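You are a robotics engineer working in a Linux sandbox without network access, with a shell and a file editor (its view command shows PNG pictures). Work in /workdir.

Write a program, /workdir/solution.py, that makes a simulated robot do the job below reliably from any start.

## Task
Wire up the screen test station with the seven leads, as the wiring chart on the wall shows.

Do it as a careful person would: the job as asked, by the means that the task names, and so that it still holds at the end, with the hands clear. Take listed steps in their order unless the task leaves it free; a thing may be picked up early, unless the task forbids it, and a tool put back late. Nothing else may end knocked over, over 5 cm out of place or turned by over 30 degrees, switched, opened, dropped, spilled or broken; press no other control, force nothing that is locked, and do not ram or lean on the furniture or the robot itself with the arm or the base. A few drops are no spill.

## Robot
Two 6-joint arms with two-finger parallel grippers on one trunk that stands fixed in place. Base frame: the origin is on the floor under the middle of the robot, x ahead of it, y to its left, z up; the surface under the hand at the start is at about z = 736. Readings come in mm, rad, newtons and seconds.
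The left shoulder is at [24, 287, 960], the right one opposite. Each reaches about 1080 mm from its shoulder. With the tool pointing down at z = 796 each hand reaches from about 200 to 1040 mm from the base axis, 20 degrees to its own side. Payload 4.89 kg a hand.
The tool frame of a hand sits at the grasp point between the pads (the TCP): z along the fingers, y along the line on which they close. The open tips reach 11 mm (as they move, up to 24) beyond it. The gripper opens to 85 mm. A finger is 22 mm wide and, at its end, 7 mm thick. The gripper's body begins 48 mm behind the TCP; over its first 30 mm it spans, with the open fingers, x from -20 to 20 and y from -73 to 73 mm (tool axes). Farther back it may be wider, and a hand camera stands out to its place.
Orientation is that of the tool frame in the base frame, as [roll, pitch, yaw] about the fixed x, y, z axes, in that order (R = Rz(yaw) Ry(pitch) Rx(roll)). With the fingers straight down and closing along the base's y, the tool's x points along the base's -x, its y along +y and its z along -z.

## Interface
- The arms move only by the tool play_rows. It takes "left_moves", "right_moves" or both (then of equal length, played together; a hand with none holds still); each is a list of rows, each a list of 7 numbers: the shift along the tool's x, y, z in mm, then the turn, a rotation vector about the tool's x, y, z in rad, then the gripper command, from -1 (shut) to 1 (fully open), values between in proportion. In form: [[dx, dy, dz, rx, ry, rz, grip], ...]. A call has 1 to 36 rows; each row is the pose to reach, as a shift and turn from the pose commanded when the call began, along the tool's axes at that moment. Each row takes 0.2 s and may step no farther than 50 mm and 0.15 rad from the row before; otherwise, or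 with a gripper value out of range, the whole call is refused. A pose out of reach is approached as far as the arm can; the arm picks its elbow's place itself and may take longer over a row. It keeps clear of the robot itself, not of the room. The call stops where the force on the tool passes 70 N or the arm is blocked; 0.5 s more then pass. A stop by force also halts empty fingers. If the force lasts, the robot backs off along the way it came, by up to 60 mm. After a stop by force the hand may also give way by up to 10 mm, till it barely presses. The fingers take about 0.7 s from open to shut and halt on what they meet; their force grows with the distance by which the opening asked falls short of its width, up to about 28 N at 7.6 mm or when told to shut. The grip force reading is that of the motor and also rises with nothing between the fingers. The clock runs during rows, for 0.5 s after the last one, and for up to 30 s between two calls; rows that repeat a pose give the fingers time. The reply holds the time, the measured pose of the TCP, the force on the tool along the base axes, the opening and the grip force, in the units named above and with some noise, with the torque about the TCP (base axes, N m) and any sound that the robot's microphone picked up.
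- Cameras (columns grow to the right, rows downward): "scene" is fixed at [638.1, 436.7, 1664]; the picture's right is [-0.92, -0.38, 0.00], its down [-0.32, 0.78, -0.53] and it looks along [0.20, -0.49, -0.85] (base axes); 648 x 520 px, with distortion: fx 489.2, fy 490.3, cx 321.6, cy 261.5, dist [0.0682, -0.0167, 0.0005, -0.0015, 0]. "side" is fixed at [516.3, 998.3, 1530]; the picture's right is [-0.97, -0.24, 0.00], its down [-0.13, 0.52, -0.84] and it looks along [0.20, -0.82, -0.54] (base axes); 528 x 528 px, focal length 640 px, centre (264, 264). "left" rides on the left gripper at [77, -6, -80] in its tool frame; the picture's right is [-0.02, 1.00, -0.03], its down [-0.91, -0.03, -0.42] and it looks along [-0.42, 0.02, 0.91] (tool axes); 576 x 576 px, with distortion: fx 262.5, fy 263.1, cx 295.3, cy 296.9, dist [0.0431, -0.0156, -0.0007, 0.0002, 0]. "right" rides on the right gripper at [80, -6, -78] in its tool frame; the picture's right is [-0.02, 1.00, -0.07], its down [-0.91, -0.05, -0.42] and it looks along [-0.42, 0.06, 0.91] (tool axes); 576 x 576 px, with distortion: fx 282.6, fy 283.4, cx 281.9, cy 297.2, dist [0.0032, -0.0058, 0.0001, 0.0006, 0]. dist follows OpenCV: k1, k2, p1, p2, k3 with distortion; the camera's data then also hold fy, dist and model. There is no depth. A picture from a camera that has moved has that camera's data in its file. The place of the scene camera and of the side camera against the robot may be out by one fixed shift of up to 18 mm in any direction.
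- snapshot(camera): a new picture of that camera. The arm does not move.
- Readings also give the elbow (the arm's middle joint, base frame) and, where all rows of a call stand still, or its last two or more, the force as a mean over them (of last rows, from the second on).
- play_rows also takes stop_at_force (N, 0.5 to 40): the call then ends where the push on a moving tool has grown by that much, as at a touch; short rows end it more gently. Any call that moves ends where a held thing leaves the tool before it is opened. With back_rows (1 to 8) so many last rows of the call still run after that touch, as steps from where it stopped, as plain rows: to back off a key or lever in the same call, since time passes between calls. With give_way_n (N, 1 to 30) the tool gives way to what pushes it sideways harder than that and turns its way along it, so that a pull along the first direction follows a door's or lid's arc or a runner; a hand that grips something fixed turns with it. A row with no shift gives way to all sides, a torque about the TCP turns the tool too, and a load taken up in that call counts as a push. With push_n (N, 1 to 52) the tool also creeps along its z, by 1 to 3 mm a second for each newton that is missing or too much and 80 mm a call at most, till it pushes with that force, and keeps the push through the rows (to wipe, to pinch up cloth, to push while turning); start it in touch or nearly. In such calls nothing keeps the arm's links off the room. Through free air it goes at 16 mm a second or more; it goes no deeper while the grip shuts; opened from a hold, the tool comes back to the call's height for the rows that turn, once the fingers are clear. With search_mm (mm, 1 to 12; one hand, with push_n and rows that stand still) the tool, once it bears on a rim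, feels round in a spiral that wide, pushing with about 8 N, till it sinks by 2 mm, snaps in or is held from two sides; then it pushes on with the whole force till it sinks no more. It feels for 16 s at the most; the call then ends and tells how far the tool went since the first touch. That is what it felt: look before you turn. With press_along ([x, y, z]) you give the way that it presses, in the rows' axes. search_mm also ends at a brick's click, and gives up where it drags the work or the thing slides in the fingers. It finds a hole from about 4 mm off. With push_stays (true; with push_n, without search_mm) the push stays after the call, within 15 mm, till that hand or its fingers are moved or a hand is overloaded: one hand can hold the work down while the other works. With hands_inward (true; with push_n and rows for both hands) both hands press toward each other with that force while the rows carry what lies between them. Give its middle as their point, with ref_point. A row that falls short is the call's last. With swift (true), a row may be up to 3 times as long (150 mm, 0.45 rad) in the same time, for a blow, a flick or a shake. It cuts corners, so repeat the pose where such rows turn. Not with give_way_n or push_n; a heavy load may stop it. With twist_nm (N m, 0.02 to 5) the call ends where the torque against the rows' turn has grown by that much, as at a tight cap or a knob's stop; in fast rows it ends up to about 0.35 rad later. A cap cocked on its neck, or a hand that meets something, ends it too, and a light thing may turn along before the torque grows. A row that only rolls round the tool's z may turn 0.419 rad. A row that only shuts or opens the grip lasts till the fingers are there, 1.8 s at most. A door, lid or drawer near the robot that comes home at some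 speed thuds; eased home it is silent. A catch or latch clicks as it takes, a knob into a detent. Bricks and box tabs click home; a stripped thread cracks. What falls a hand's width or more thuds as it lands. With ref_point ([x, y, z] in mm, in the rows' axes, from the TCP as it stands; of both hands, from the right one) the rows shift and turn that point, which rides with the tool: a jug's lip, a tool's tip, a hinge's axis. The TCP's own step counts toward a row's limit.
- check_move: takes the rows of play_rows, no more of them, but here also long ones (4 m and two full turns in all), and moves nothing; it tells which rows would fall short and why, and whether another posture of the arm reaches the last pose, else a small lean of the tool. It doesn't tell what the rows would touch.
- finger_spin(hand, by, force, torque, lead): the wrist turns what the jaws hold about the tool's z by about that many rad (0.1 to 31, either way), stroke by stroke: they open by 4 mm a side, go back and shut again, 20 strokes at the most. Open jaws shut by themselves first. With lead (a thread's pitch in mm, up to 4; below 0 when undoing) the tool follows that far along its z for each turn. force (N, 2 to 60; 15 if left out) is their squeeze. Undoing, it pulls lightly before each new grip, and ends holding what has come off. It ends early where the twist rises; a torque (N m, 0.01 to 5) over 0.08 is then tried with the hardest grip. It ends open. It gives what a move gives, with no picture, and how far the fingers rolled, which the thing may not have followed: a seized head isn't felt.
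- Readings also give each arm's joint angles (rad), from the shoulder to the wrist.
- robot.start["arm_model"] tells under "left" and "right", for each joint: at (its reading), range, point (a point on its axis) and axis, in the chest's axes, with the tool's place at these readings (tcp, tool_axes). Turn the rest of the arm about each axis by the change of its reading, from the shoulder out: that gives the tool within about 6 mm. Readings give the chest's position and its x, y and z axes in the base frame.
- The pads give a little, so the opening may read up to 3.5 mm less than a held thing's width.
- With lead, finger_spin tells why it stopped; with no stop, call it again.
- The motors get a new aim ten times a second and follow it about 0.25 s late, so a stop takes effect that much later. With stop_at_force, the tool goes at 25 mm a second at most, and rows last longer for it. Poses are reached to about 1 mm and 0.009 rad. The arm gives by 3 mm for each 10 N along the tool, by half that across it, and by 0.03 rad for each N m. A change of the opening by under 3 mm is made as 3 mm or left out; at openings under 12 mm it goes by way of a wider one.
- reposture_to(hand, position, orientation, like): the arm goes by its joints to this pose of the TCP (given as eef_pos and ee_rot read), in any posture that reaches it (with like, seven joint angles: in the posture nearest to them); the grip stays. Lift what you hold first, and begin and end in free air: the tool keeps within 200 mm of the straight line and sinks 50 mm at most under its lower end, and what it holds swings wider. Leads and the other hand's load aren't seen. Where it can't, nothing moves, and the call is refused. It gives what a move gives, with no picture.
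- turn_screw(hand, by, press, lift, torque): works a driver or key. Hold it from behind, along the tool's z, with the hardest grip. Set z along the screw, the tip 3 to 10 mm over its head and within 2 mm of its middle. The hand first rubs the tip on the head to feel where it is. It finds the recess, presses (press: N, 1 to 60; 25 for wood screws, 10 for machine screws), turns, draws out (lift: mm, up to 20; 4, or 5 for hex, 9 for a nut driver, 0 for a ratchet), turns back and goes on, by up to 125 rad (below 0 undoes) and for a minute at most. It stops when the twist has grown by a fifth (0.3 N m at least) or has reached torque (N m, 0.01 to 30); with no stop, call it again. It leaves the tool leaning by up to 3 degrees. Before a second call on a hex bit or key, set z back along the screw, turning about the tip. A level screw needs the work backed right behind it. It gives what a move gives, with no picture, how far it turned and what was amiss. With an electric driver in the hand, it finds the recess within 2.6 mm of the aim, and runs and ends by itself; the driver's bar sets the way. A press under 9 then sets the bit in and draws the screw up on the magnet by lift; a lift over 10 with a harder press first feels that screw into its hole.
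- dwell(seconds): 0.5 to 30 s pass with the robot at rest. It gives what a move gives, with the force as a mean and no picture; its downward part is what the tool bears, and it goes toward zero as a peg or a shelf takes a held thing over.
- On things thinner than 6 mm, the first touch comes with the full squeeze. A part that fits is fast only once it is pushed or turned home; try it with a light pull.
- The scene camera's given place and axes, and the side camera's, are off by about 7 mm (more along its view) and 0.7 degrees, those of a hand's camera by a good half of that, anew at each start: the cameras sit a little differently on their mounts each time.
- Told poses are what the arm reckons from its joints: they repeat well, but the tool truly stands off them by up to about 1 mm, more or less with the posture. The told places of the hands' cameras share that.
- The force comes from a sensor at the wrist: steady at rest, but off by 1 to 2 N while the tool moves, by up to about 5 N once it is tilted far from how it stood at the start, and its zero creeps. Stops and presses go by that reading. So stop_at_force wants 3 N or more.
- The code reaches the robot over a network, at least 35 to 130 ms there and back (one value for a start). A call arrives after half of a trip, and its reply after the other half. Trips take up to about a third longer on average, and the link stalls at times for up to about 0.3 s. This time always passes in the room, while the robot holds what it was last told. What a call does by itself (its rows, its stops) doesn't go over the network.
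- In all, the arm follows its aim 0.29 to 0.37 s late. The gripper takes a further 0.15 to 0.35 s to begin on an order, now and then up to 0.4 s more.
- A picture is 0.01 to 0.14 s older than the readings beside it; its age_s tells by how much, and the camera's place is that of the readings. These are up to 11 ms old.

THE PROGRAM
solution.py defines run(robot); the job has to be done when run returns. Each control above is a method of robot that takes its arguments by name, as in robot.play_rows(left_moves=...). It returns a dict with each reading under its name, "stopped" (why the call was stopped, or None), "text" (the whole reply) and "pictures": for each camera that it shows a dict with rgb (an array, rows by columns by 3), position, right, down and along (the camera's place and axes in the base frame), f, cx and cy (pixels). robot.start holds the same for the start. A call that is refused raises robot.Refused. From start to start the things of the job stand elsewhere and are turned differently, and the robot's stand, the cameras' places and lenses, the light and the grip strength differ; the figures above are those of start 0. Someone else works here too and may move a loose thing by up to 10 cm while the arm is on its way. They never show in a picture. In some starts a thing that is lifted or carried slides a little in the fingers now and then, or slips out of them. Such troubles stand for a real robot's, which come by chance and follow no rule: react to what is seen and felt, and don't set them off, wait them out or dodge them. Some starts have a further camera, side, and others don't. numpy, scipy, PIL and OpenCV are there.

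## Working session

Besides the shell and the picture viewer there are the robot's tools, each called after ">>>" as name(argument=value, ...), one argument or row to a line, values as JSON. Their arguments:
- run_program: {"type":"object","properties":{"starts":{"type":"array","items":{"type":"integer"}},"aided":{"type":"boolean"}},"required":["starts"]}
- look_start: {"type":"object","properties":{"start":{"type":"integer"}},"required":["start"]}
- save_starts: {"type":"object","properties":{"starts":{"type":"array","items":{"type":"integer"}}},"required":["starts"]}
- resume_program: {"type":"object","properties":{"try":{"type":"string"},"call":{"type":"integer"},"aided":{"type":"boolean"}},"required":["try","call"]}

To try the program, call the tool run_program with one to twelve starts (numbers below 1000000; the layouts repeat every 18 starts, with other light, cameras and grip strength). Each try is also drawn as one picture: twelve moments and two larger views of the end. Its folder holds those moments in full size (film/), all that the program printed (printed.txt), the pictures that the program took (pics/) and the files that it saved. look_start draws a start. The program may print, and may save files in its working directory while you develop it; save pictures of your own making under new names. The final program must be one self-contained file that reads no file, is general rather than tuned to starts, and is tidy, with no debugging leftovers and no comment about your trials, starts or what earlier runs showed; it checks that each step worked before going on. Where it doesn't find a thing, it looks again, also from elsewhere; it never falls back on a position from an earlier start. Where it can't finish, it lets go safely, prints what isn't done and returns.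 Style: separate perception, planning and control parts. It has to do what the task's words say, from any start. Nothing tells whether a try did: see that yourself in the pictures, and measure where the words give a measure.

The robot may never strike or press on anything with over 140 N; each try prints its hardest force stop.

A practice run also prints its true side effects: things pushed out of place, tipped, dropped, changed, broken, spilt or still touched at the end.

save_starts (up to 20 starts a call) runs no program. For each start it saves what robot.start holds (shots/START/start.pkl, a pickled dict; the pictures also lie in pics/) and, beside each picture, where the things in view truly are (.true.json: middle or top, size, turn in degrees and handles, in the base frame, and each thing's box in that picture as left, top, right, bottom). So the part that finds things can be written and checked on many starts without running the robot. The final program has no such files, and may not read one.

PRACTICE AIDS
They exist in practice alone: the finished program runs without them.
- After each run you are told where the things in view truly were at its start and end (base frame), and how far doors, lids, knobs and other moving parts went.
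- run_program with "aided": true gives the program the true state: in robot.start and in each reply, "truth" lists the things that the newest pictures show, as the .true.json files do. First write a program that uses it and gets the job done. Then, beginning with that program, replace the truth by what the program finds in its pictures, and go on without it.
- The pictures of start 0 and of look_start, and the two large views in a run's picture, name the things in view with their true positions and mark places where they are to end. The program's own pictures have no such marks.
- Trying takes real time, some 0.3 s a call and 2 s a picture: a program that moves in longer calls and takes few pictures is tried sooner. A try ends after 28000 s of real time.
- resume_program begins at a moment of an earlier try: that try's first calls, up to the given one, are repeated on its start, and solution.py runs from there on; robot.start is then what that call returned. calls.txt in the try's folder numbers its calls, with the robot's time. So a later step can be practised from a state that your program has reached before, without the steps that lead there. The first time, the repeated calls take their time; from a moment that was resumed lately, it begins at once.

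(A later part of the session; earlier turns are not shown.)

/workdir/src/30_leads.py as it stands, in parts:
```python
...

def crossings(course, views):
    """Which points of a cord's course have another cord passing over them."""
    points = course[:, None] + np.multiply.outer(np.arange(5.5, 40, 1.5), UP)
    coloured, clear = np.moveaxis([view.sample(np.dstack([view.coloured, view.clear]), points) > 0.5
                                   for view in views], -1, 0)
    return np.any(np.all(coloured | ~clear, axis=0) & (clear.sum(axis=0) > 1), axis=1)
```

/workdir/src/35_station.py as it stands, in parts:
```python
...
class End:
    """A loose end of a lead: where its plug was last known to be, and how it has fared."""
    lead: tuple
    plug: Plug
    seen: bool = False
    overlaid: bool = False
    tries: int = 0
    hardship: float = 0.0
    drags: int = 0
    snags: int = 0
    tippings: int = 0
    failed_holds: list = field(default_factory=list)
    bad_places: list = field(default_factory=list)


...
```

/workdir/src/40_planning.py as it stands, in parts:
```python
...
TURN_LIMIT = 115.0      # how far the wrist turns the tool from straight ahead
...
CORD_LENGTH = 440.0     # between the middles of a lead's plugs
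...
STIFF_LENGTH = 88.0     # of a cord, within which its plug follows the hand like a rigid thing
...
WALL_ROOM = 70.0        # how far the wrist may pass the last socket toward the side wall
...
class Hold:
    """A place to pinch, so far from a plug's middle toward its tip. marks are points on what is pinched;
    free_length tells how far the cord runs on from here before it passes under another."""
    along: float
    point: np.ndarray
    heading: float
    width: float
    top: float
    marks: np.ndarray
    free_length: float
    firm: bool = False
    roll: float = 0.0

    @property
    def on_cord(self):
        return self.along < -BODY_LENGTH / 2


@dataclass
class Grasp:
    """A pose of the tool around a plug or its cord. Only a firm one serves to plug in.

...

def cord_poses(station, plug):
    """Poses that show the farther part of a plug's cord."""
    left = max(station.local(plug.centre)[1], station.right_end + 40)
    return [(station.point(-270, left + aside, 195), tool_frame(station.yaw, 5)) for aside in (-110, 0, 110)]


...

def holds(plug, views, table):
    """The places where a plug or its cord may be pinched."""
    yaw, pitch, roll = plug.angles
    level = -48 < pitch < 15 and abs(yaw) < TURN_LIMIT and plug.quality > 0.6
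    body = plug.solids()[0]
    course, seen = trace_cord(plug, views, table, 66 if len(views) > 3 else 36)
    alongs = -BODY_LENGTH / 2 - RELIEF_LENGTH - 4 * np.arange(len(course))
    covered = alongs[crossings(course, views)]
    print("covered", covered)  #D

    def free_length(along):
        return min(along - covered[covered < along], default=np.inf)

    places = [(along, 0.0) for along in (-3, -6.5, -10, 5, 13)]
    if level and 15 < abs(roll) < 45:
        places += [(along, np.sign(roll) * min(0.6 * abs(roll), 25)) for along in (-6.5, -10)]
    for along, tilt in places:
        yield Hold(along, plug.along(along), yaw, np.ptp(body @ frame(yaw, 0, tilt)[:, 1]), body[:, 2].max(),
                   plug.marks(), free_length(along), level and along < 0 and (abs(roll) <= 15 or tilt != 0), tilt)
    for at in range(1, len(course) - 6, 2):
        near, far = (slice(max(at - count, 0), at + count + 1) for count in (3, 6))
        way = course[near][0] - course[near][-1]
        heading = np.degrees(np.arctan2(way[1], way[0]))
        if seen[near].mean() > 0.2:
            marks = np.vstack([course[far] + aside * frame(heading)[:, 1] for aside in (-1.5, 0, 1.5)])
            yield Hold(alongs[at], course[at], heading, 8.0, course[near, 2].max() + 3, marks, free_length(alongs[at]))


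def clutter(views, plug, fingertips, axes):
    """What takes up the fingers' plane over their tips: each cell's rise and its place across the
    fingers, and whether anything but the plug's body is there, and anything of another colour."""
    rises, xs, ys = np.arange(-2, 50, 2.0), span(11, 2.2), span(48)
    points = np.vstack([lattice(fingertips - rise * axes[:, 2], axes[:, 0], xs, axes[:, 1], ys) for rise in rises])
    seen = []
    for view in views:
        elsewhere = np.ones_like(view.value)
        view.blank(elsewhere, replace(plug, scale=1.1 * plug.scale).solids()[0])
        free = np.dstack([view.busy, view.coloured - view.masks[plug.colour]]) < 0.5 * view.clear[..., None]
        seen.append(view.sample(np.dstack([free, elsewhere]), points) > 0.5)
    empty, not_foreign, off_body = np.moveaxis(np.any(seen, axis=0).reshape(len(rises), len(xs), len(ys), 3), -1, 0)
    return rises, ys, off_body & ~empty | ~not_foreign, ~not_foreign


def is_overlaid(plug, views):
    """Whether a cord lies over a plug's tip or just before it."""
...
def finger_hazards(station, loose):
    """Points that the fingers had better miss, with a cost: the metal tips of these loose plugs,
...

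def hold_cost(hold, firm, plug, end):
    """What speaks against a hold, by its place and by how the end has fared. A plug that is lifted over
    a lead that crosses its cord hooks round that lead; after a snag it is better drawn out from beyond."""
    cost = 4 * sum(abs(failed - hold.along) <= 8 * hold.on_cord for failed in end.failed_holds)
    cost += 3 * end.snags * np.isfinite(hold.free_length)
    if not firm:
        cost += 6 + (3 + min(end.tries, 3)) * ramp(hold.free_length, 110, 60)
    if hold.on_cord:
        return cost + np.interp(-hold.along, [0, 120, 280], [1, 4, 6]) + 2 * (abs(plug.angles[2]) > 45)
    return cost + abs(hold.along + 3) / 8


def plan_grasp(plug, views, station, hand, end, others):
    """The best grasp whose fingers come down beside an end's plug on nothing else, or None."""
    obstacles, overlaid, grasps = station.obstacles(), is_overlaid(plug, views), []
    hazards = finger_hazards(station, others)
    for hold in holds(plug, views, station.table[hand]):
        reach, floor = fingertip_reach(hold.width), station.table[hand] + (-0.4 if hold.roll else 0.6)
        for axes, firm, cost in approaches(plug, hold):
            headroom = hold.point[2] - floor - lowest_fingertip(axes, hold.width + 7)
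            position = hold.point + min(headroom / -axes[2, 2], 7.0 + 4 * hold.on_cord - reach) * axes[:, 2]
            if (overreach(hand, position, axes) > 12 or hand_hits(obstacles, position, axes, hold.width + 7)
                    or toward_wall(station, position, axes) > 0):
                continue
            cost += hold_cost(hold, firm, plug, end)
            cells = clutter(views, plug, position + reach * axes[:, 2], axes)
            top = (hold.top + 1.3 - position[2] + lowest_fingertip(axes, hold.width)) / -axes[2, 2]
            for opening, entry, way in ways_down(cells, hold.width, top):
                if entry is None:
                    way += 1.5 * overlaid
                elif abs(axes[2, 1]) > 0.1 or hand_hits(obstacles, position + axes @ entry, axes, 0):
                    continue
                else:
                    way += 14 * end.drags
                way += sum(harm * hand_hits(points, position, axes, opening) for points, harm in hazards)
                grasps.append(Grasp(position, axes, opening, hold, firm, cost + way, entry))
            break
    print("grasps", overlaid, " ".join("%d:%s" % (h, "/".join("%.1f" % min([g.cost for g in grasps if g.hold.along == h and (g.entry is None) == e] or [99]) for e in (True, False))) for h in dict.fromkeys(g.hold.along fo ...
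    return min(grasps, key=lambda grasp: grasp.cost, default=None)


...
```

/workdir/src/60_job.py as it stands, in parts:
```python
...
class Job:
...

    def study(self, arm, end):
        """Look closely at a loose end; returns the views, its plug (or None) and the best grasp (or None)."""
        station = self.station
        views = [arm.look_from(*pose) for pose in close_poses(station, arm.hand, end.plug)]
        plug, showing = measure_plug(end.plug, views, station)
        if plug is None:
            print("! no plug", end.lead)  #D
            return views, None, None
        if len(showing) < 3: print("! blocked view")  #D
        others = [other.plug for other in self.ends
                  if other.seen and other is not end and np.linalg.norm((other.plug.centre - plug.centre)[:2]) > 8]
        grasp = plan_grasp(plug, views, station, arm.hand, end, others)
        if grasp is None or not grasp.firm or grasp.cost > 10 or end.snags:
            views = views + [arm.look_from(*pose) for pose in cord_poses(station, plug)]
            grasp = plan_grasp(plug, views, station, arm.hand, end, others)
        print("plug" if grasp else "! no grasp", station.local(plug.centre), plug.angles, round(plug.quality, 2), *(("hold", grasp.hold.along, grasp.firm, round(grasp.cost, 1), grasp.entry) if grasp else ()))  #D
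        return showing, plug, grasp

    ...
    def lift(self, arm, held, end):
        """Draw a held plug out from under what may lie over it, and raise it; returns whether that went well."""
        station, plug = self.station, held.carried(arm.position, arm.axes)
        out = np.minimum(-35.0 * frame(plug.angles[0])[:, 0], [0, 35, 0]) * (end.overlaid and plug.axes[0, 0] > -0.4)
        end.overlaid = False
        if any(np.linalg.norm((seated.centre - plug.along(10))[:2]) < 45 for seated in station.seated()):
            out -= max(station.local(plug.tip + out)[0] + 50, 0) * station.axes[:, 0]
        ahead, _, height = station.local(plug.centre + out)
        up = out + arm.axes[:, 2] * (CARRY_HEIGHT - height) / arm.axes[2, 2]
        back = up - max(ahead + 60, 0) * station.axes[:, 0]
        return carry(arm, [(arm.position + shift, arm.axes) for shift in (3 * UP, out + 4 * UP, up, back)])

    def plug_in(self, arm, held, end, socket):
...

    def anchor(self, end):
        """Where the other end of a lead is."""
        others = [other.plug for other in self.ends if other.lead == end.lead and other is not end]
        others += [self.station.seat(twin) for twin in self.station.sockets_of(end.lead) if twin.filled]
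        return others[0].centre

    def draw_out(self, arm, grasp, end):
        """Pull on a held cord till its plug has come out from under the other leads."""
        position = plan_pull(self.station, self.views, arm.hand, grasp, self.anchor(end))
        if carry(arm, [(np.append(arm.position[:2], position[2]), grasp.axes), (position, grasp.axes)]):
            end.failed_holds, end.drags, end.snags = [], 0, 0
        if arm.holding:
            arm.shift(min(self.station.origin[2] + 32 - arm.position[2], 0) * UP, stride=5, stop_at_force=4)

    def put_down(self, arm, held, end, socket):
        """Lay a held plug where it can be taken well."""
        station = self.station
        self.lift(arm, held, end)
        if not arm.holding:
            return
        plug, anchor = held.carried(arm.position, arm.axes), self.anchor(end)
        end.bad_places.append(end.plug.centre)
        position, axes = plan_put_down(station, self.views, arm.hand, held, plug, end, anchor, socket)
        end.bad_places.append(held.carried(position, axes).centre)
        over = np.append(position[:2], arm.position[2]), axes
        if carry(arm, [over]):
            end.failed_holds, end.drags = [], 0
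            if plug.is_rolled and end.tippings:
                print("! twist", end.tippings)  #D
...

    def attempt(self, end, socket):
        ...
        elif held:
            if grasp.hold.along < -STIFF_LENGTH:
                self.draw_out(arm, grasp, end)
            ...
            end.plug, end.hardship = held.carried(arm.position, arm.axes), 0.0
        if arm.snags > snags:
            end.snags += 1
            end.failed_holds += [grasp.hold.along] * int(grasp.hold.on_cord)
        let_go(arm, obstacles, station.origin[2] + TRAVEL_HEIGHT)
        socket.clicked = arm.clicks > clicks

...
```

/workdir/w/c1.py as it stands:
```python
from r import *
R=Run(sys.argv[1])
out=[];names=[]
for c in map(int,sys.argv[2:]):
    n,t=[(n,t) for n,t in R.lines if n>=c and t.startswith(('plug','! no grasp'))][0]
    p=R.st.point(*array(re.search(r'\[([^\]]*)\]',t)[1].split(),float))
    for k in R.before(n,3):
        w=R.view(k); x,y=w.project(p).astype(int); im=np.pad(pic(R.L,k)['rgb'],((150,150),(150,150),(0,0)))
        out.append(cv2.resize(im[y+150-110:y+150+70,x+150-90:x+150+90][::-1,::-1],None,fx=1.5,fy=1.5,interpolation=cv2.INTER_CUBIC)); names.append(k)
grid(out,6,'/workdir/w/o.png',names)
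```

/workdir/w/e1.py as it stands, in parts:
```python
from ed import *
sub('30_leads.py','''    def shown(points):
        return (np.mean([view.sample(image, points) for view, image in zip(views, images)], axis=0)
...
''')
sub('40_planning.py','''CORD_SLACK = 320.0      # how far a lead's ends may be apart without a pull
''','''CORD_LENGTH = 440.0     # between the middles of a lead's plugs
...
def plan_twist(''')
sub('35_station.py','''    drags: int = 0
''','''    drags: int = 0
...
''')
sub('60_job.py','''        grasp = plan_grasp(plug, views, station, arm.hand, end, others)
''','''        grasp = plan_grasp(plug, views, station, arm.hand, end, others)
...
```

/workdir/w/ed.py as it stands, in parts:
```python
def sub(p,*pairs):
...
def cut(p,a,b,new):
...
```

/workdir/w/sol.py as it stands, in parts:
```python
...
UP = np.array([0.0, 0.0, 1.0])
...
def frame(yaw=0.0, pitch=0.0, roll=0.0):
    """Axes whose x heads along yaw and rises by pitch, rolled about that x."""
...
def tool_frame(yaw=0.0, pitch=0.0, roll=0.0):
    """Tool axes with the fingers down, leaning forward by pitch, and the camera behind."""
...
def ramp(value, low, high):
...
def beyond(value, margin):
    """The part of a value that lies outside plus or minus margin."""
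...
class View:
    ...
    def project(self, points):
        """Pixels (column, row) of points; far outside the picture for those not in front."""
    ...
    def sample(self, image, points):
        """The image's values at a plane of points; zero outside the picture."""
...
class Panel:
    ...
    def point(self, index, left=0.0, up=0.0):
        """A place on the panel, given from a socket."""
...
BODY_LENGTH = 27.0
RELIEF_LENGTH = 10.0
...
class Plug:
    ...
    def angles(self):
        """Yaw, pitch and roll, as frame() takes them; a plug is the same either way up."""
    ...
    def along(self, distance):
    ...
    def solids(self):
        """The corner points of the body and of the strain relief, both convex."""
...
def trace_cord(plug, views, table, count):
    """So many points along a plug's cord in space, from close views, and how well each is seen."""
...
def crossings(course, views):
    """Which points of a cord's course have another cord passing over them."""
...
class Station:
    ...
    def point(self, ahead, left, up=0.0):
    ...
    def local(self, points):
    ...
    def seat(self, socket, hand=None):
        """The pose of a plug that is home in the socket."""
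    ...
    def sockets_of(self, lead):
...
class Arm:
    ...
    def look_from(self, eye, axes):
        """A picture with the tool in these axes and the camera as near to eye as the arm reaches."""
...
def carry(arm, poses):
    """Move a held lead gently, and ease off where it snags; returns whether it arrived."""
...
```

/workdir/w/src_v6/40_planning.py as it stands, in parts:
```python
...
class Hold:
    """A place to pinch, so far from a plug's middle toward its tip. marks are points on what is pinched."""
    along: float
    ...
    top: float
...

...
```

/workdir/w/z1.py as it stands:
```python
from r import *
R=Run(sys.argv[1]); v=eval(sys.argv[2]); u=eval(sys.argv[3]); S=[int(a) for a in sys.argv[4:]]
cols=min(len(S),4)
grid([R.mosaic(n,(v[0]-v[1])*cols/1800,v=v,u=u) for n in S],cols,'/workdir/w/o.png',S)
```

View /workdir/w/o.png

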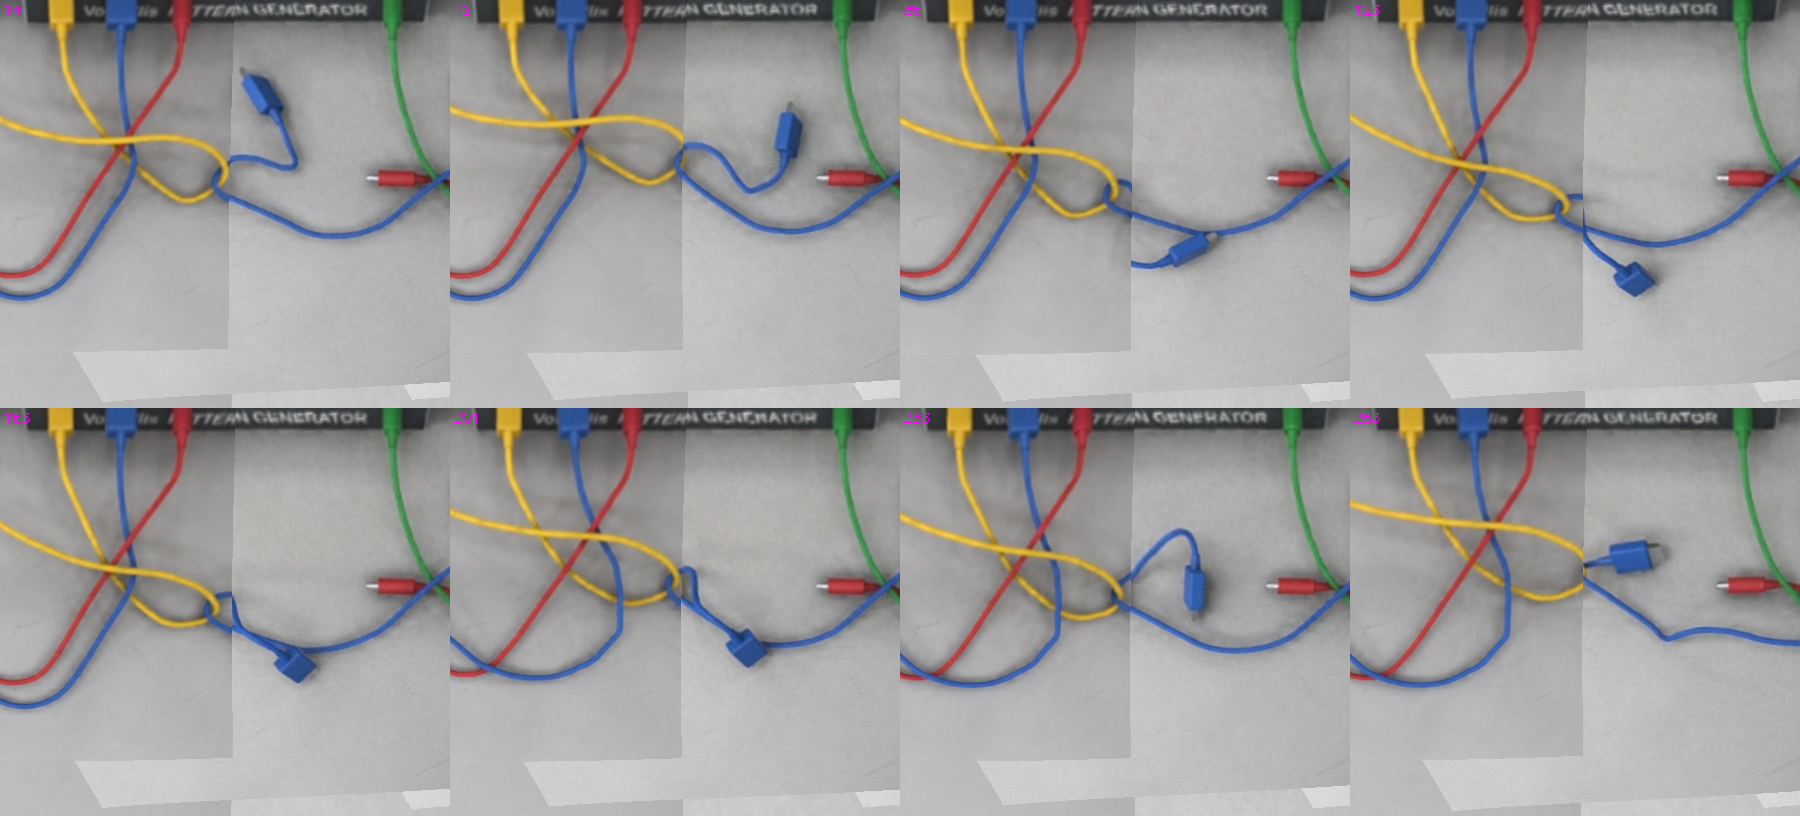

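```bash
cd /workdir/w && cat > e2.py <<'E'
from ed import *
cut('40_planning.py','def holds(','def clutter(','''def body_holds(plug):
    """The places where a plug may be pinched."""
    yaw, pitch, roll = plug.angles
    level = -48 < pitch < 15 and abs(yaw) < TURN_LIMIT and plug.quality > 0.6
    body = plug.solids()[0]
    places = [(along, 0.0) for along in (-3, -6.5, -10, 5, 13)]
    if level and 15 < abs(roll) < 45:
        places += [(along, np.sign(roll) * min(0.6 * abs(roll), 25)) for along in (-6.5, -10)]
    return [Hold(along, plug.along(along), yaw, np.ptp(body @ frame(yaw, 0, tilt)[:, 1]), body[:, 2].max(),
                 plug.marks(), level and along < 0 and (abs(roll) <= 15 or tilt != 0), tilt) for along, tilt in places]


def cord_holds(plug, mate, views, table):
    """The places where a plug's cord may be pinched, and how far along it other cords pass over it.
    The farther part is followed from the lead's other plug, if that is given."""
    course, seen = trace_cord(plug, views, table, 36)
    lengths = BODY_LENGTH / 2 + RELIEF_LENGTH + 4 * np.arange(80)
    parts, holds = [(course, seen, -lengths[:36])], []
    if mate is not None:
        parts.append([row[:33:-1] for row in (*trace_cord(mate, views, table, 80), lengths - CORD_LENGTH)])
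    for course, seen, alongs in parts:
        for at in range(1 if alongs[0] > -STIFF_LENGTH else 6, len(course) - 6, 2):
            near, far = (slice(max(at - count, 0), at + count + 1) for count in (3, 6))
            way = course[near][0] - course[near][-1]
            heading = np.degrees(np.arctan2(way[1], way[0]))
            if seen[near].mean() > 0.2:
                marks = np.vstack([course[far] + aside * frame(heading)[:, 1] for aside in (-1.5, 0, 1.5)])
                holds.append(Hold(alongs[at], course[at], heading, 8.0, course[near, 2].max() + 3, marks))
    return holds, np.concatenate([alongs[crossings(course, views)] for course, _, alongs in parts])


''')
sub('40_planning.py','''marks are points on what is pinched;
    free_length tells how far the cord runs on from here before it passes under another."""''','''marks are points on what is pinched."""''','''    free_length: float
''','','''def cord_poses(station, plug):
    """Poses that show the farther part of a plug's cord."""
    left = max(station.local(plug.centre)[1], station.right_end + 40)
    return [(station.point(-270, left + aside, 195), tool_frame(station.yaw, 5)) for aside in (-110, 0, 110)]
''','''def cord_poses(station, plug, mate):
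    """Poses that show a lead's cord, from one plug to the other."""
    near, far = (station.local(one.centre)[1] for one in (plug, mate))
    way = np.copysign(1.0, far - near)
    places = (270, near - 50 * way), (270, (near + far) / 2), (270, far + 50 * way), (130, far - 50 * way)
    return [(station.point(-back, max(left, station.right_end - WALL_ROOM), 195), tool_frame(station.yaw, 5))
            for back, left in places]
''')
cut('40_planning.py','def hold_cost(','        reach, floor =','''def hold_cost(hold, firm, covered, plug, end):
    """What speaks against a hold, by its place and by how the end has fared. A plug that is lifted over
    a lead that covers its cord hooks round that lead; it is better drawn out from beyond."""
    cost = 4 * sum(abs(failed - hold.along) <= 8 * hold.on_cord for failed in end.failed_holds)
    if not firm:
        free_length = min(hold.along - covered[covered < hold.along], default=CORD_LENGTH)
        cost += 6 + 3 * ramp(free_length, 110, 60) + 2 * min(end.tries, 4) * (free_length < 200 and not hold.is_far)
    if not hold.is_far:
        cost += 5 * end.snags
    if hold.on_cord:
        return cost + np.interp(-hold.along, [0, 120, 280], [1, 4, 6]) + 2 * (abs(plug.angles[2]) > 45)
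    return cost + abs(hold.along + 3) / 8


def plan_grasp(plug, views, station, hand, end, others, mate=None):
    """The best grasp whose fingers come down beside an end's plug or cord on nothing else, or None."""
    obstacles, overlaid, grasps = station.obstacles(), is_overlaid(plug, views[:3]), []
    hazards = finger_hazards(station, others)
    holds, covered = cord_holds(plug, mate, views, station.table[hand])
    print("covered", covered)  #D
    for hold in body_holds(plug) + holds:
''')
sub('40_planning.py','hold_cost(hold, firm, plug, end)\n','hold_cost(hold, firm, covered, plug, end)\n','''        return self.along < -BODY_LENGTH / 2
''','''        return self.along < -BODY_LENGTH / 2

    @property
    def is_far(self):
        return self.along < -STIFF_LENGTH
''')
sub('60_job.py','''            views = views + [arm.look_from(*pose) for pose in cord_poses(station, plug)]
            grasp = plan_grasp(plug, views, station, arm.hand, end, others)
''','''            views = views + [arm.look_from(*pose) for pose in cord_poses(station, plug, self.mate(end))]
            grasp = plan_grasp(plug, views, station, arm.hand, end, others, self.mate(end))
''','''    def anchor(self, end):
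        """Where the other end of a lead is."""
        others = [other.plug for other in self.ends if other.lead == end.lead and other is not end]
        others += [self.station.seat(twin) for twin in self.station.sockets_of(end.lead) if twin.filled]
        return others[0].centre

''','','''    def study(self''','''    def mate(self, end):
        """The plug at the other end of a lead."""
        others = [other.plug for other in self.ends if other.lead == end.lead and other is not end]
        others += [self.station.seat(twin) for twin in self.station.sockets_of(end.lead) if twin.filled]
        return others[0]

    def study(self''','grasp, self.anchor(end))','grasp, self.mate(end).centre)','arm.axes), self.anchor(end)','arm.axes), self.mate(end).centre','''            end.failed_holds, end.drags, end.snags = [], 0, 0
''','''            end.failed_holds, end.drags = [], 0
''','if grasp.hold.along < -STIFF_LENGTH:','if grasp.hold.is_far:','''        if arm.snags > snags:
            end.snags += 1
            end.failed_holds += [grasp.hold.along] * int(grasp.hold.on_cord)
''','''            end.snags = 0 if grasp.hold.is_far else end.snags + (arm.snags > snags)
            if arm.snags > snags and grasp.hold.on_cord:
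                end.failed_holds.append(grasp.hold.along)
''')
E
python3 e2.py && ./rx.sh 29/40 1145 6 "not left('bB')" "left('bB')[0].snags = 3"
```

```text
11111100010101 [('rB', -115, -121), ('bB', -53, -23), ('yB', -200, -333), ('yB', -179, -374), ('rB', -52, -179)]
```

>>> resume_program(
  try="029_start40",
  call=1145,
)

```text
start 40: the program ran to its end; ended at 2173 s after 261 calls; force stops 0; side effects: none; picture: runs/033_start40/film.png
truly, at the start (base frame, mm): blue video lead middle [610.0, 254.0, 743.0]; blue plug middle [691.0, 274.0, 744.0], turned -138.0 degrees; blue plug middle [748.0, 249.0, 744.0], turned -87.0 degrees; red power lead middle [628.0, 218.0, 741.0]; red plug middle [743.0, 153.0, 745.0], turned -128.0 degrees; red plug middle [717.0, 151.0, 745.0], turned -115.0 degrees; yellow touch lead middle [557.0, 34.0, 743.0]; yellow plug middle [676.0, 61.0, 744.0], turned -84.0 degrees; yellow plug middle [674.0, 56.0, 753.0], turned -69.0 degrees; blue video lead middle [611.0, -5.0, 743.0]; blue plug middle [730.0, -41.0, 744.0], turned -113.0 degrees; blue plug middle [709.0, -82.0, 744.0], turned -116.0 degrees; red power lead middle [606.0, -219.0, 741.0]; red plug middle [677.0, -140.0, 745.0], turned -16.0 degrees; red plug middle [740.0, -195.0, 745.0], turned -64.0 degrees; green meter lead middle [519.0, -246.0, 741.0]
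truly, at the end (base frame, mm): blue video lead middle [653.0, 129.0, 756.0]; blue plug middle [761.0, 228.0, 776.0], turned -87.0 degrees; blue plug middle [770.0, 66.0, 777.0], turned -87.0 degrees; red power lead middle [665.0, 142.0, 760.0]; red plug middle [760.0, 268.0, 777.0], turned -87.0 degrees; red plug middle [772.0, 28.0, 777.0], turned -88.0 degrees; yellow touch lead middle [693.0, 67.0, 765.0]; yellow plug middle [767.0, 104.0, 777.0], turned -83.0 degrees; yellow plug middle [763.0, 187.0, 777.0], turned -83.0 degrees; blue video lead middle [638.0, -165.0, 753.0]; blue plug middle [666.0, -7.0, 749.0], turned 54.0 degrees; blue plug middle [785.0, -250.0, 777.0], turned -92.0 degrees; red power lead middle [624.0, -239.0, 741.0]; red plug middle [679.0, -139.0, 745.0], turned 2.0 degrees; red plug middle [743.0, -193.0, 745.0], turned -46.0 degrees; green meter lead middle [679.0, -251.0, 758.0]
[261] Not done: red lead B in the pattern generator; blue lead B in the pattern generator; yellow lead B in the pattern generator; yellow lead B in the driver B; red lead B in the driver B
real 568 cpu 53
```

```bash
cd /workdir/w && python3 st.py 33/40 | cut -c1-240; grep -E "covered" ../runs/033_start40/debug.txt | cut -c1-150 | head -6; python3 z1.py 33/40 "(160,-280)" "(10,-330)" $(python3 st.py 33/40 | awk 'NF{print $1}' | head -8)
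```

```text
14 blue B gen right | plug [-58 -27 12] [34 0 55] 0 hold -124 False 12 None | ! rough blue B -124 12 2 | ! pull [-133 -9 11] [-248 -75 3] travel 124 | ! caught [2 0 -1] [542 -102 910] | ! caught [2 -1 -0] [568 -97 918]
61 blue B gen right | plug [-139 36 11] [56 -5 -13] 0 hold -172 False 11 [0 -20 -7] | ! rough blue B -172 11 3 | ! pull [-232 -113 3] [-256 -291 3] travel 173 | ! carry stopped
101 blue B gen right | plug [-133 26 13] [46 -6 -47] 0 hold -188 False 14 [0 -20 -6] | ! rough blue B -188 14 3 | ! pull [-228 -137 3] [-234 -313 3] travel 171 | ! carry stopped
141 blue B gen right | plug [-128 20 13] [44 -6 -51] 0 hold -91 False 15 [0 -20 -10] | ! rough blue B -91 15 3 | ! pull [-192 -39 5] [-262 -99 3] travel 92 | ! carry stopped
181 blue B gen right | plug [-138 24 13] [45 -7 -66] 0 hold -107 False 15 [0 -20 -8] | ! rough blue B -107 15 3 | ! pull [-208 -50 4] [-284 -127 3] travel 108 | ! carry stopped
221 blue B gen right | plug [-138 28 12] [42 -4 -80] 0 hold -204 False 13 [0 -20 -6] | ! rough blue B -204 13 3 | ! pull [-223 -154 4] [-148 -347 3] travel 205 | ! carry stopped
[20 1749s] covered [ -59.5 -103.5 -107.5 -111.5 -119.5 -139.5 -163.5]
[28 1758s] covered [-111.5 -264.5 -268.5 -272.5 -276.5]
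[67 1835s] covered [ -63.5  -67.5  -71.5  -75.5  -79.5  -83.5  -87.5  -91.5  -95.5  -99.5 -103.5 -107.5]
[75 1844s] covered [-147.5 -151.5 -155.5 -159.5 -163.5 -128.5 -132.5 -136.5 -140.5 -144.5 -148.5 -152.5 -156.5 -160.5 -164.5 -168.5]
[107 1905s] covered [ -55.5  -59.5  -63.5  -67.5  -71.5  -75.5  -79.5  -83.5  -87.5  -91.5  -95.5  -99.5 -103.5]
[115 1914s] covered [-159.5 -163.5 -136.5 -140.5 -144.5 -148.5 -152.5 -156.5 -160.5 -164.5 -176.5 -180.5 -280.5]
```

View /workdir/w/o.png

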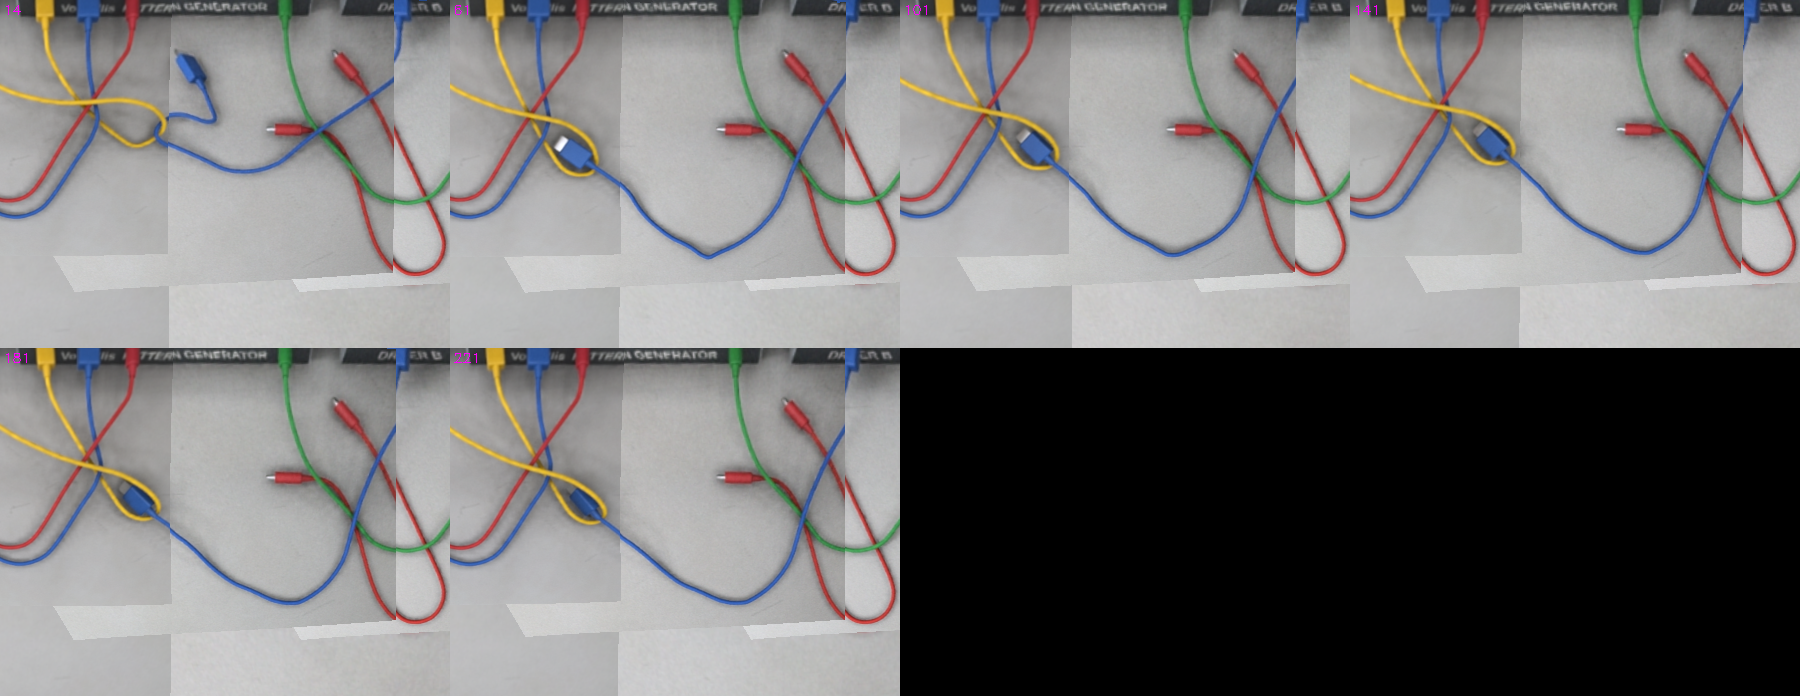

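```bash
cd /workdir/w && python3 pd.py 33/40 29 47; cat > e3.py <<'E'
from ed import *
cut('30_leads.py','def crossings(',None,'''def crossings(course, views):
    """Which points of a cord's course have another cord passing over them."""
    points, seen = course[:, None] + np.multiply.outer(np.arange(5.5, 40, 1.5), UP), []
    for view in views:
        elsewhere = cv2.polylines(np.ones_like(view.value), [np.int32(np.rint(view.project(course)))], False, 0.0, 7)
        seen.append(view.sample(np.dstack([view.coloured, view.clear, elsewhere]), points) > 0.5)
    coloured, clear, elsewhere = np.moveaxis(seen, -1, 0)
    return np.any(np.all(coloured | ~clear, axis=0) & (np.sum(clear & elsewhere, axis=0) > 1), axis=1)
''')
sub('40_planning.py','''    places = (270, near - 50 * way), (270, (near + far) / 2), (270, far + 50 * way), (130, far - 50 * way)
''','''    places = (250, near - 50 * way), (360, (near + far) / 2), (250, far + 50 * way), (150, far - 70 * way)
''','''    if not hold.is_far:
        cost += 5 * end.snags
''','','''    cost = 4 * sum(abs(failed - hold.along) <= 8 * hold.on_cord for failed in end.failed_holds)
''','''    cost = 4 * sum(abs(failed - hold.along) <= 8 * hold.on_cord for failed in end.failed_holds)
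    cost += 4 * sum(snagged.is_far == hold.is_far for snagged in end.snagged_holds)
''')
sub('35_station.py','''    snags: int = 0
''','','''    bad_places:''','''    snagged_holds: list = field(default_factory=list)
    bad_places:''')
sub('60_job.py','''            end.snags = 0 if grasp.hold.is_far else end.snags + (arm.snags > snags)
            if arm.snags > snags and grasp.hold.on_cord:
                end.failed_holds.append(grasp.hold.along)
''','''            if arm.snags > snags:
                end.snagged_holds.append(grasp.hold)
                if grasp.hold.on_cord:
                    end.failed_holds.append(grasp.hold.along)
''','or end.snags:','or end.snagged_holds:','''grasp.axes)]):
            end.failed_holds, end.drags = [], 0
''','''grasp.axes)]):
            end.failed_holds, end.snagged_holds, end.drags = [], [], 0
''')
E
python3 e3.py && ./rx.sh 29/40 1145 6 "not left('bB')" "left('bB')[0].snagged_holds = body_holds(left('bB')[0].plug)[:3]"
```

```text
29 [-134.9  -14.2   82.8] [67.4 -4.2 -0.3] F [-0.2 -0.5  0.7] T [ 88 -24 -10] 15.1 0.1   
31 [-133.2   -9.5   27.4] [67.3 -4.   0.1] F [-0.1 -0.3  1. ] T [ 28 -21   0] 15.1 0.0   
32 [-133.2   -9.6   27.5] [67.3 -4.   0.1] F [-0.2 -0.4  1.1] T [ 38 -22 -10] 2.4 28.6   
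33 [-247.4  -75.6   80.4] [67.3 -4.1  0. ] F [2.6 1.8 0. ] T [ 67 -53 -20] 2.4 28.9   
34 [-247.8  -75.6   32.7] [67.3 -4.1  0. ] F [1.9 1.4 1.3] T [ 65 -93   0] 2.4 28.3   
35 [-248.5  -75.8   31.6] [67.8 -4.1  0. ] F [ 0.2 -0.2  1.2] T [ 87 -44  10] 25.7 0.4   
36 [-250.1  -79.8   89.6] [67.9 -4.1  0. ] F [ 1.2  0.9 -0.1] T [ 77 -44   0] 25.7 0.0   
37 [-250.   -79.7   89.6] [67.7 -4.2  0. ] F [-0.1 -0.2  0.1] T [ 57 -53 -40] 60.8 0.1   
38 [-248.9  -79.2  173. ] [67.9 -4.3  0. ] F [ 2.7  0.8 -1.6] T [186 -70  90] 60.8 0.5  STOP 
39 [-244.9  -78.3  169.7] [67.8 -4.2  0. ] F [ 1.   0.3 -0.6] T [127 -46  40] 60.8 0.1   
40 [-241.6  -80.8  167.6] [67.7 -4.  -0.5] F [10.7 -4.7 -5.3] T [ -16 -309  110] 15.1 5.7   
41 [-238.1  -82.6  164.4] [68.1 -4.2 -1.1] F [ 2.8 -0.3 -0.7] T [  63 -113   40] 13.5 1.3   
42 [-225.3  -73.3  169.4] [67.5 -4.1  0. ] F [ 0.4 -0.9 -0.3] T [124 -96 -20] 13.5 0.6   
43 [-223.4  -75.5  181.6] [67.6 -4.2 -0.4] F [ 2.1 -1.9 -0.9] T [  82 -134   10] 14.0 1.6  STOP 
44 [-223.3  -75.4  181.6] [67.6 -4.1 -0.4] F [ 2.1 -1.6 -1. ] T [  53 -123   20] 13.5 1.3   
45 [-224.2  -74.8  181.6] [67.6 -4.2 -0.3] F [0.4 0.3 0.2] T [ 39 -12  10] 44.8 0.1   
46 [-209.7  -88.5  181.6] [67.6 -4.1 -0.3] F [-0.6 -0.2  0.9] T [ -4 -89 -30] 44.8 0.0   
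47 [-210.3  -89.6  202. ] [67.6 -4.1 -0.4] F [-0.4 -0.1  0.1] T [  6 -60 -30] 44.8 0.1   
11111100010101 [('rB', -115, -121), ('bB', -53, -23), ('yB', -200, -333), ('yB', -179, -374), ('rB', -52, -179)]
```

>>> resume_program(
  try="029_start40",
  call=1145,
)

```text
start 40: the program ran to its end; ended at 2147 s after 246 calls; force stops 0; side effects: none; picture: runs/034_start40/film.png
truly, at the start (base frame, mm): blue video lead middle [610.0, 254.0, 743.0]; blue plug middle [691.0, 274.0, 744.0], turned -138.0 degrees; blue plug middle [748.0, 249.0, 744.0], turned -87.0 degrees; red power lead middle [628.0, 218.0, 741.0]; red plug middle [743.0, 153.0, 745.0], turned -128.0 degrees; red plug middle [717.0, 151.0, 745.0], turned -115.0 degrees; yellow touch lead middle [557.0, 34.0, 743.0]; yellow plug middle [676.0, 61.0, 744.0], turned -84.0 degrees; yellow plug middle [674.0, 56.0, 753.0], turned -69.0 degrees; blue video lead middle [611.0, -5.0, 743.0]; blue plug middle [730.0, -41.0, 744.0], turned -113.0 degrees; blue plug middle [709.0, -82.0, 744.0], turned -116.0 degrees; red power lead middle [606.0, -219.0, 741.0]; red plug middle [677.0, -140.0, 745.0], turned -16.0 degrees; red plug middle [740.0, -195.0, 745.0], turned -64.0 degrees; green meter lead middle [519.0, -246.0, 741.0]
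truly, at the end (base frame, mm): blue video lead middle [653.0, 129.0, 756.0]; blue plug middle [761.0, 228.0, 776.0], turned -87.0 degrees; blue plug middle [770.0, 66.0, 777.0], turned -87.0 degrees; red power lead middle [665.0, 142.0, 760.0]; red plug middle [760.0, 268.0, 777.0], turned -87.0 degrees; red plug middle [772.0, 28.0, 777.0], turned -88.0 degrees; yellow touch lead middle [680.0, 74.0, 765.0]; yellow plug middle [767.0, 104.0, 777.0], turned -83.0 degrees; yellow plug middle [763.0, 187.0, 777.0], turned -83.0 degrees; blue video lead middle [628.0, -151.0, 751.0]; blue plug middle [653.0, 7.0, 749.0], turned 32.0 degrees; blue plug middle [786.0, -252.0, 777.0], turned -85.0 degrees; red power lead middle [624.0, -239.0, 741.0]; red plug middle [679.0, -139.0, 745.0], turned 2.0 degrees; red plug middle [743.0, -193.0, 745.0], turned -46.0 degrees; green meter lead middle [679.0, -251.0, 758.0]
[246] Not done: red lead B in the pattern generator; blue lead B in the pattern generator; yellow lead B in the pattern generator; yellow lead B in the driver B; red lead B in the driver B
real 539 cpu 53
```

```bash
cd /workdir/w && ls -d ../runs/03*; python3 st.py 34/40 | cut -c1-240; grep -E "covered" ../runs/034_start40/debug.txt | cut -c1-150 | head -8
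```

```text
../runs/030_start40
../runs/031_start46
../runs/032_start40
../runs/033_start40
../runs/034_start40

14 blue B gen right | plug [-58 -27 13] [34 0 55] 0 hold -91 False 11 None | ! rough blue B -91 11 2 | ! pull [-104 -9 19] [-206 28 3] travel 91 | ! carry stopped | ! caught [2 -3 -0] [603 2 875]
57 blue B gen right | plug [-120 -36 12] [-4 -0 62] 0 hold -172 False 17 None | ! rough blue B -172 17 2 | ! pull [-167 -46 4] [-258 -195 3] travel 169 | ! carry stopped
94 blue B gen right | plug [-130 25 12] [29 -1 -88] 0 hold -107 False 19 None | ! rough blue B -107 19 3 | ! pull [-207 -42 4] [-290 -113 3] travel 108 | ! carry stopped
131 blue B gen right | plug [-139 26 12] [27 -3 -86] 0 hold -43 False 22 None | ! rough blue B -43 22 2 | ! carry stopped | park [-110 -27 3] 39 53 -3 40 | ! carry stopped
170 blue B gen right | plug [-120 12 12] [31 -3 -89] 0 hold -123 False 24 None | ! rough blue B -123 24 3 | ! pull [-209 -66 4] [-298 -155 3] travel 124 | ! carry stopped
207 blue B gen right | plug [-135 19 12] [29 -4 -87] 0 hold -59 False 26 None | ! rough blue B -59 26 2 | ! carry stopped | park [-152 -55 3] 37 50 -5 40 | ! carry stopped
[20 1749s] covered []
[28 1759s] covered [-268.5 -280.5]
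[63 1827s] covered [-163.5]
[71 1836s] covered [ -43.5 -159.5 -136.5 -140.5 -152.5 -268.5]
[100 1898s] covered [-27.5]
[108 1908s] covered [ -27.5 -280.5]
[137 1964s] covered [-23.5]
[145 1974s] covered [-280.5]
```

```bash
cd /workdir/w && python3 c1.py 34/40 131 170; grep -E "grasps" ../runs/034_start40/debug.txt | cut -c1-330 | sed -n '8p'; python3 pd.py 34/40 146 156
```

```text
[145 1974s] grasps False -3:60.1/46.1 -6:55.9/44.5 -10:53.2/44.3 5:55.3/35.1 13:46.9/31.8 -27:30.2/27.4 -35:23.3/24.1 -43:22.1/22.9 -51:22.3/23.1 -59:22.5/23.3 -67:22.7/23.5 -75:22.9/23.7 -83:33.1/33.9 -91:27.3/28.1 -99:31.5/32.3 -107:27.7/28.5 -115:27.9/28.7 -123:24.0/24.8 -131:24.1/24.9 -139:24.2/25.0 -124:24.1/24.9 -132:24.2/
146 [-179.8    0.1   84.2] [40.5 -3.8 -0. ] F [-0.4 -0.4  1.2] T [ 38 -32  10] 14.9 0.0   
148 [-176.7    3.5   29.2] [40.5 -4.5  0.1] F [ 0.2 -0.3  1.3] T [32 48 10] 14.9 0.1   
149 [-176.6    3.5   29.2] [40.4 -4.5  0.1] F [ 0.3 -0.   1.2] T [-17  41   0] 2.7 28.7   
150 [-190.7   -2.7   34.3] [40.5 -4.9  0. ] F [3.6 3.6 1.3] T [ 67 -43  10] 2.7 28.4  STOP 
151 [-187.7    0.9   34.2] [40.5 -4.6 -0. ] F [1.2 1.3 0.8] T [-11 -19   0] 2.7 27.9   
152 [-157.6  -35.7   35.6] [ 32.9 -14.   28. ] F [3.  5.7 0.6] T [148 -38 -10] 2.7 28.9  STOP 
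153 [-156.7  -31.8   34.4] [ 32.8 -13.6  28.3] F [ 1.   2.1 -0.3] T [187 -60 -60] 2.7 28.9   
154 [-156.4  -31.9   36.2] [ 32.8 -13.6  28.3] F [ 0.9  2.7 -0.5] T [126 -76 -50] 2.7 28.8   
155 [-156.6  -32.8   36. ] [ 32.8 -13.6  28.3] F [-0.6 -0.5 -0.3] T [ 58 -23 -50] 25.7 0.0   
156 [-151.5  -65.2   90.5] [ 32.8 -13.6  28.3] F [-0.6 -0.3 -0.3] T [ 48 -22 -60] 25.7 0.0   
```

View /workdir/w/o.png

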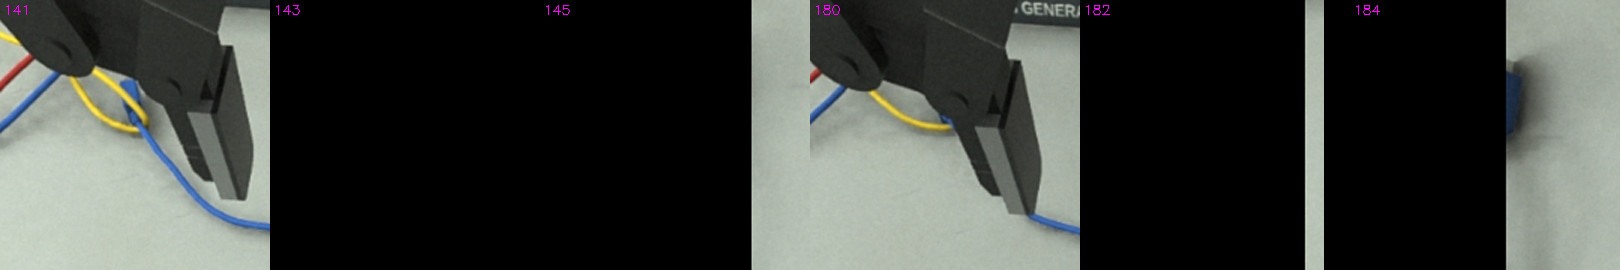

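```bash
cd /workdir/w && head -3 ../runs/034_start40/calls.txt; wc -l ../runs/034_start40/calls.txt; tail -1 ../runs/034_start40/calls.txt; cat > e4.py <<'E'
from ed import *
sub('60_job.py','''        return carry(arm, [(arm.position + shift, arm.axes) for shift in (3 * UP, out + 4 * UP, up, back)])
''','''        ways = [[(arm.position + shift, arm.axes) for shift in way] for way in
                ((3 * UP, out + 4 * UP, up, back), (up - out, up - out + 70 * UP, back + 70 * UP, back))]
        return any(arm.holding and carry(arm, way) for way in ways)
''','''        """Draw a held plug out from under what may lie over it, and raise it; returns whether that went well."""
''','''        """Draw a held plug out from under what may lie over it and raise it, or straight up if that snags.
        Returns whether it came free."""
''')
E
python3 e4.py && ./rx.sh 34/40 131 4 "not left('bB')"
```

```text
1 0.1 s snapshot
2 0.2 s snapshot
3 2.1 s play_rows
1391 ../runs/034_start40/calls.txt
1391 2147.3 s snapshot
11111100010101 [('rB', -115, -121), ('bB', -138, 26), ('yB', -201, -334), ('yB', -180, -374), ('rB', -53, -179)]
```

>>> resume_program(
  try="034_start40",
  call=1276,
)

```text
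start 40: the program ran to its end; ended at 2250 s after 171 calls; force stops 0; side effects: none; picture: runs/035_start40/film.png
truly, at the start (base frame, mm): blue video lead middle [610.0, 254.0, 743.0]; blue plug middle [691.0, 274.0, 744.0], turned -138.0 degrees; blue plug middle [748.0, 249.0, 744.0], turned -87.0 degrees; red power lead middle [628.0, 218.0, 741.0]; red plug middle [743.0, 153.0, 745.0], turned -128.0 degrees; red plug middle [717.0, 151.0, 745.0], turned -115.0 degrees; yellow touch lead middle [557.0, 34.0, 743.0]; yellow plug middle [676.0, 61.0, 744.0], turned -84.0 degrees; yellow plug middle [674.0, 56.0, 753.0], turned -69.0 degrees; blue video lead middle [611.0, -5.0, 743.0]; blue plug middle [730.0, -41.0, 744.0], turned -113.0 degrees; blue plug middle [709.0, -82.0, 744.0], turned -116.0 degrees; red power lead middle [606.0, -219.0, 741.0]; red plug middle [677.0, -140.0, 745.0], turned -16.0 degrees; red plug middle [740.0, -195.0, 745.0], turned -64.0 degrees; green meter lead middle [519.0, -246.0, 741.0]
truly, at the end (base frame, mm): blue video lead middle [653.0, 129.0, 757.0]; blue plug middle [761.0, 228.0, 776.0], turned -87.0 degrees; blue plug middle [770.0, 66.0, 777.0], turned -87.0 degrees; red power lead middle [665.0, 142.0, 761.0]; red plug middle [760.0, 268.0, 777.0], turned -87.0 degrees; red plug middle [772.0, 28.0, 777.0], turned -88.0 degrees; yellow touch lead middle [670.0, 83.0, 766.0]; yellow plug middle [767.0, 104.0, 777.0], turned -83.0 degrees; yellow plug middle [763.0, 187.0, 778.0], turned -83.0 degrees; blue video lead middle [615.0, -176.0, 754.0]; blue plug middle [622.0, -38.0, 753.0], turned 29.0 degrees; blue plug middle [786.0, -252.0, 777.0], turned -85.0 degrees; red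 power lead middle [624.0, -239.0, 741.0]; red plug middle [679.0, -139.0, 745.0], turned 2.0 degrees; red plug middle [743.0, -193.0, 745.0], turned -46.0 degrees; green meter lead middle [679.0, -251.0, 757.0]
[171] Not done: red lead B in the pattern generator; blue lead B in the pattern generator; yellow lead B in the pattern generator; yellow lead B in the driver B; red lead B in the driver B
real 368 cpu 35
```

```bash
cd /workdir/w && python3 st.py 35/40 | cut -c1-240; python3 pd.py 35/40 30 42; python3 z1.py 35/40 "(160,-120)" "(10,-270)" $(python3 st.py 35/40 | awk 'NF{print $1}' | head -4)
```

```text
14 blue B gen right | plug [-140 26 12] [27 -3 -86] 0 hold -43 False 10 None | ! carry stopped | ! carry stopped | park [-110 -27 3] 37 54 -3 40 | ! carry stopped
55 blue B gen right | plug [-129 21 13] [28 -8 -88] 0 hold -91 False 11 None | ! rough blue B -91 11 3 | ! pull [-198 -32 5] [-264 -95 3] travel 91 | ! carry stopped
92 blue B gen right | plug [-144 28 13] [37 -7 -89] 0 hold -59 False 14 None | ! rough blue B -59 14 2 | ! carry stopped | ! carry stopped | park [-90 32 3] 24 38 -13 40
132 blue B gen right | plug [-99 43 15] [24 -21 -89] 0 hold -91 False 16 [0 -20 -20] | ! rough blue B -91 16 2 | ! pull [-167 -2 11] [-230 -69 3] travel 92
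31 [-177.     3.4   28.5] [40.  -4.2  0.2] F [-0.4 -0.2  1.8] T [ 17 -41 -10] 14.9 0.1   
32 [-177.     3.4   28.5] [40.  -4.2  0.2] F [-0.1 -0.4  1.7] T [ 28 -21 -20] 2.7 28.9   
33 [-189.8   -1.9   33.3] [40.  -4.5  0.2] F [2.8 2.9 1.3] T [ 57 -53 -30] 2.7 28.7  STOP 
34 [-186.9    1.2   33.6] [40.  -4.2  0.2] F [0.5 0.3 0.3] T [ 58 -33 -20] 2.7 28.6   
35 [-178.2    2.5  126.4] [40.  -4.3  0.2] F [ 3.3  3.4 -1.3] T [ 39 -12  10] 2.7 28.5  STOP 
36 [-175.8    5.2  124.5] [40.  -4.2  0.2] F [ 0.9  1.2 -0.3] T [ 46 -62 -10] 2.7 28.7   
37 [-161.5  -17.2  122.8] [36.1 -9.8 16.6] F [ 3.6  4.8 -3.2] T [120  13  10] 2.7 28.5  STOP 
38 [-158.9  -13.5  121.6] [36.1 -9.7 16.5] F [ 0.8  1.1 -0.9] T [127 -56 -40] 2.7 28.9   
39 [-158.7  -13.7   36. ] [36.1 -9.7 16.5] F [-0.3  0.1  0.4] T [-11 -19 -20] 2.7 29.1   
40 [-158.7  -13.7   36. ] [36.1 -9.7 16.5] F [-0.2 -0.1  0.4] T [  9   0 -10] 25.7 0.0   
41 [-156.7  -32.6   89.9] [36.1 -9.7 16.5] F [-0.5 -0.5  0. ] T [ 68 -33 -30] 25.7 0.1   
42 [-156.8  -32.6   89.9] [36.1 -9.7 16.5] F [-0.7 -0.5  0.1] T [ 66 -73 -40] 60.8 0.1   
```

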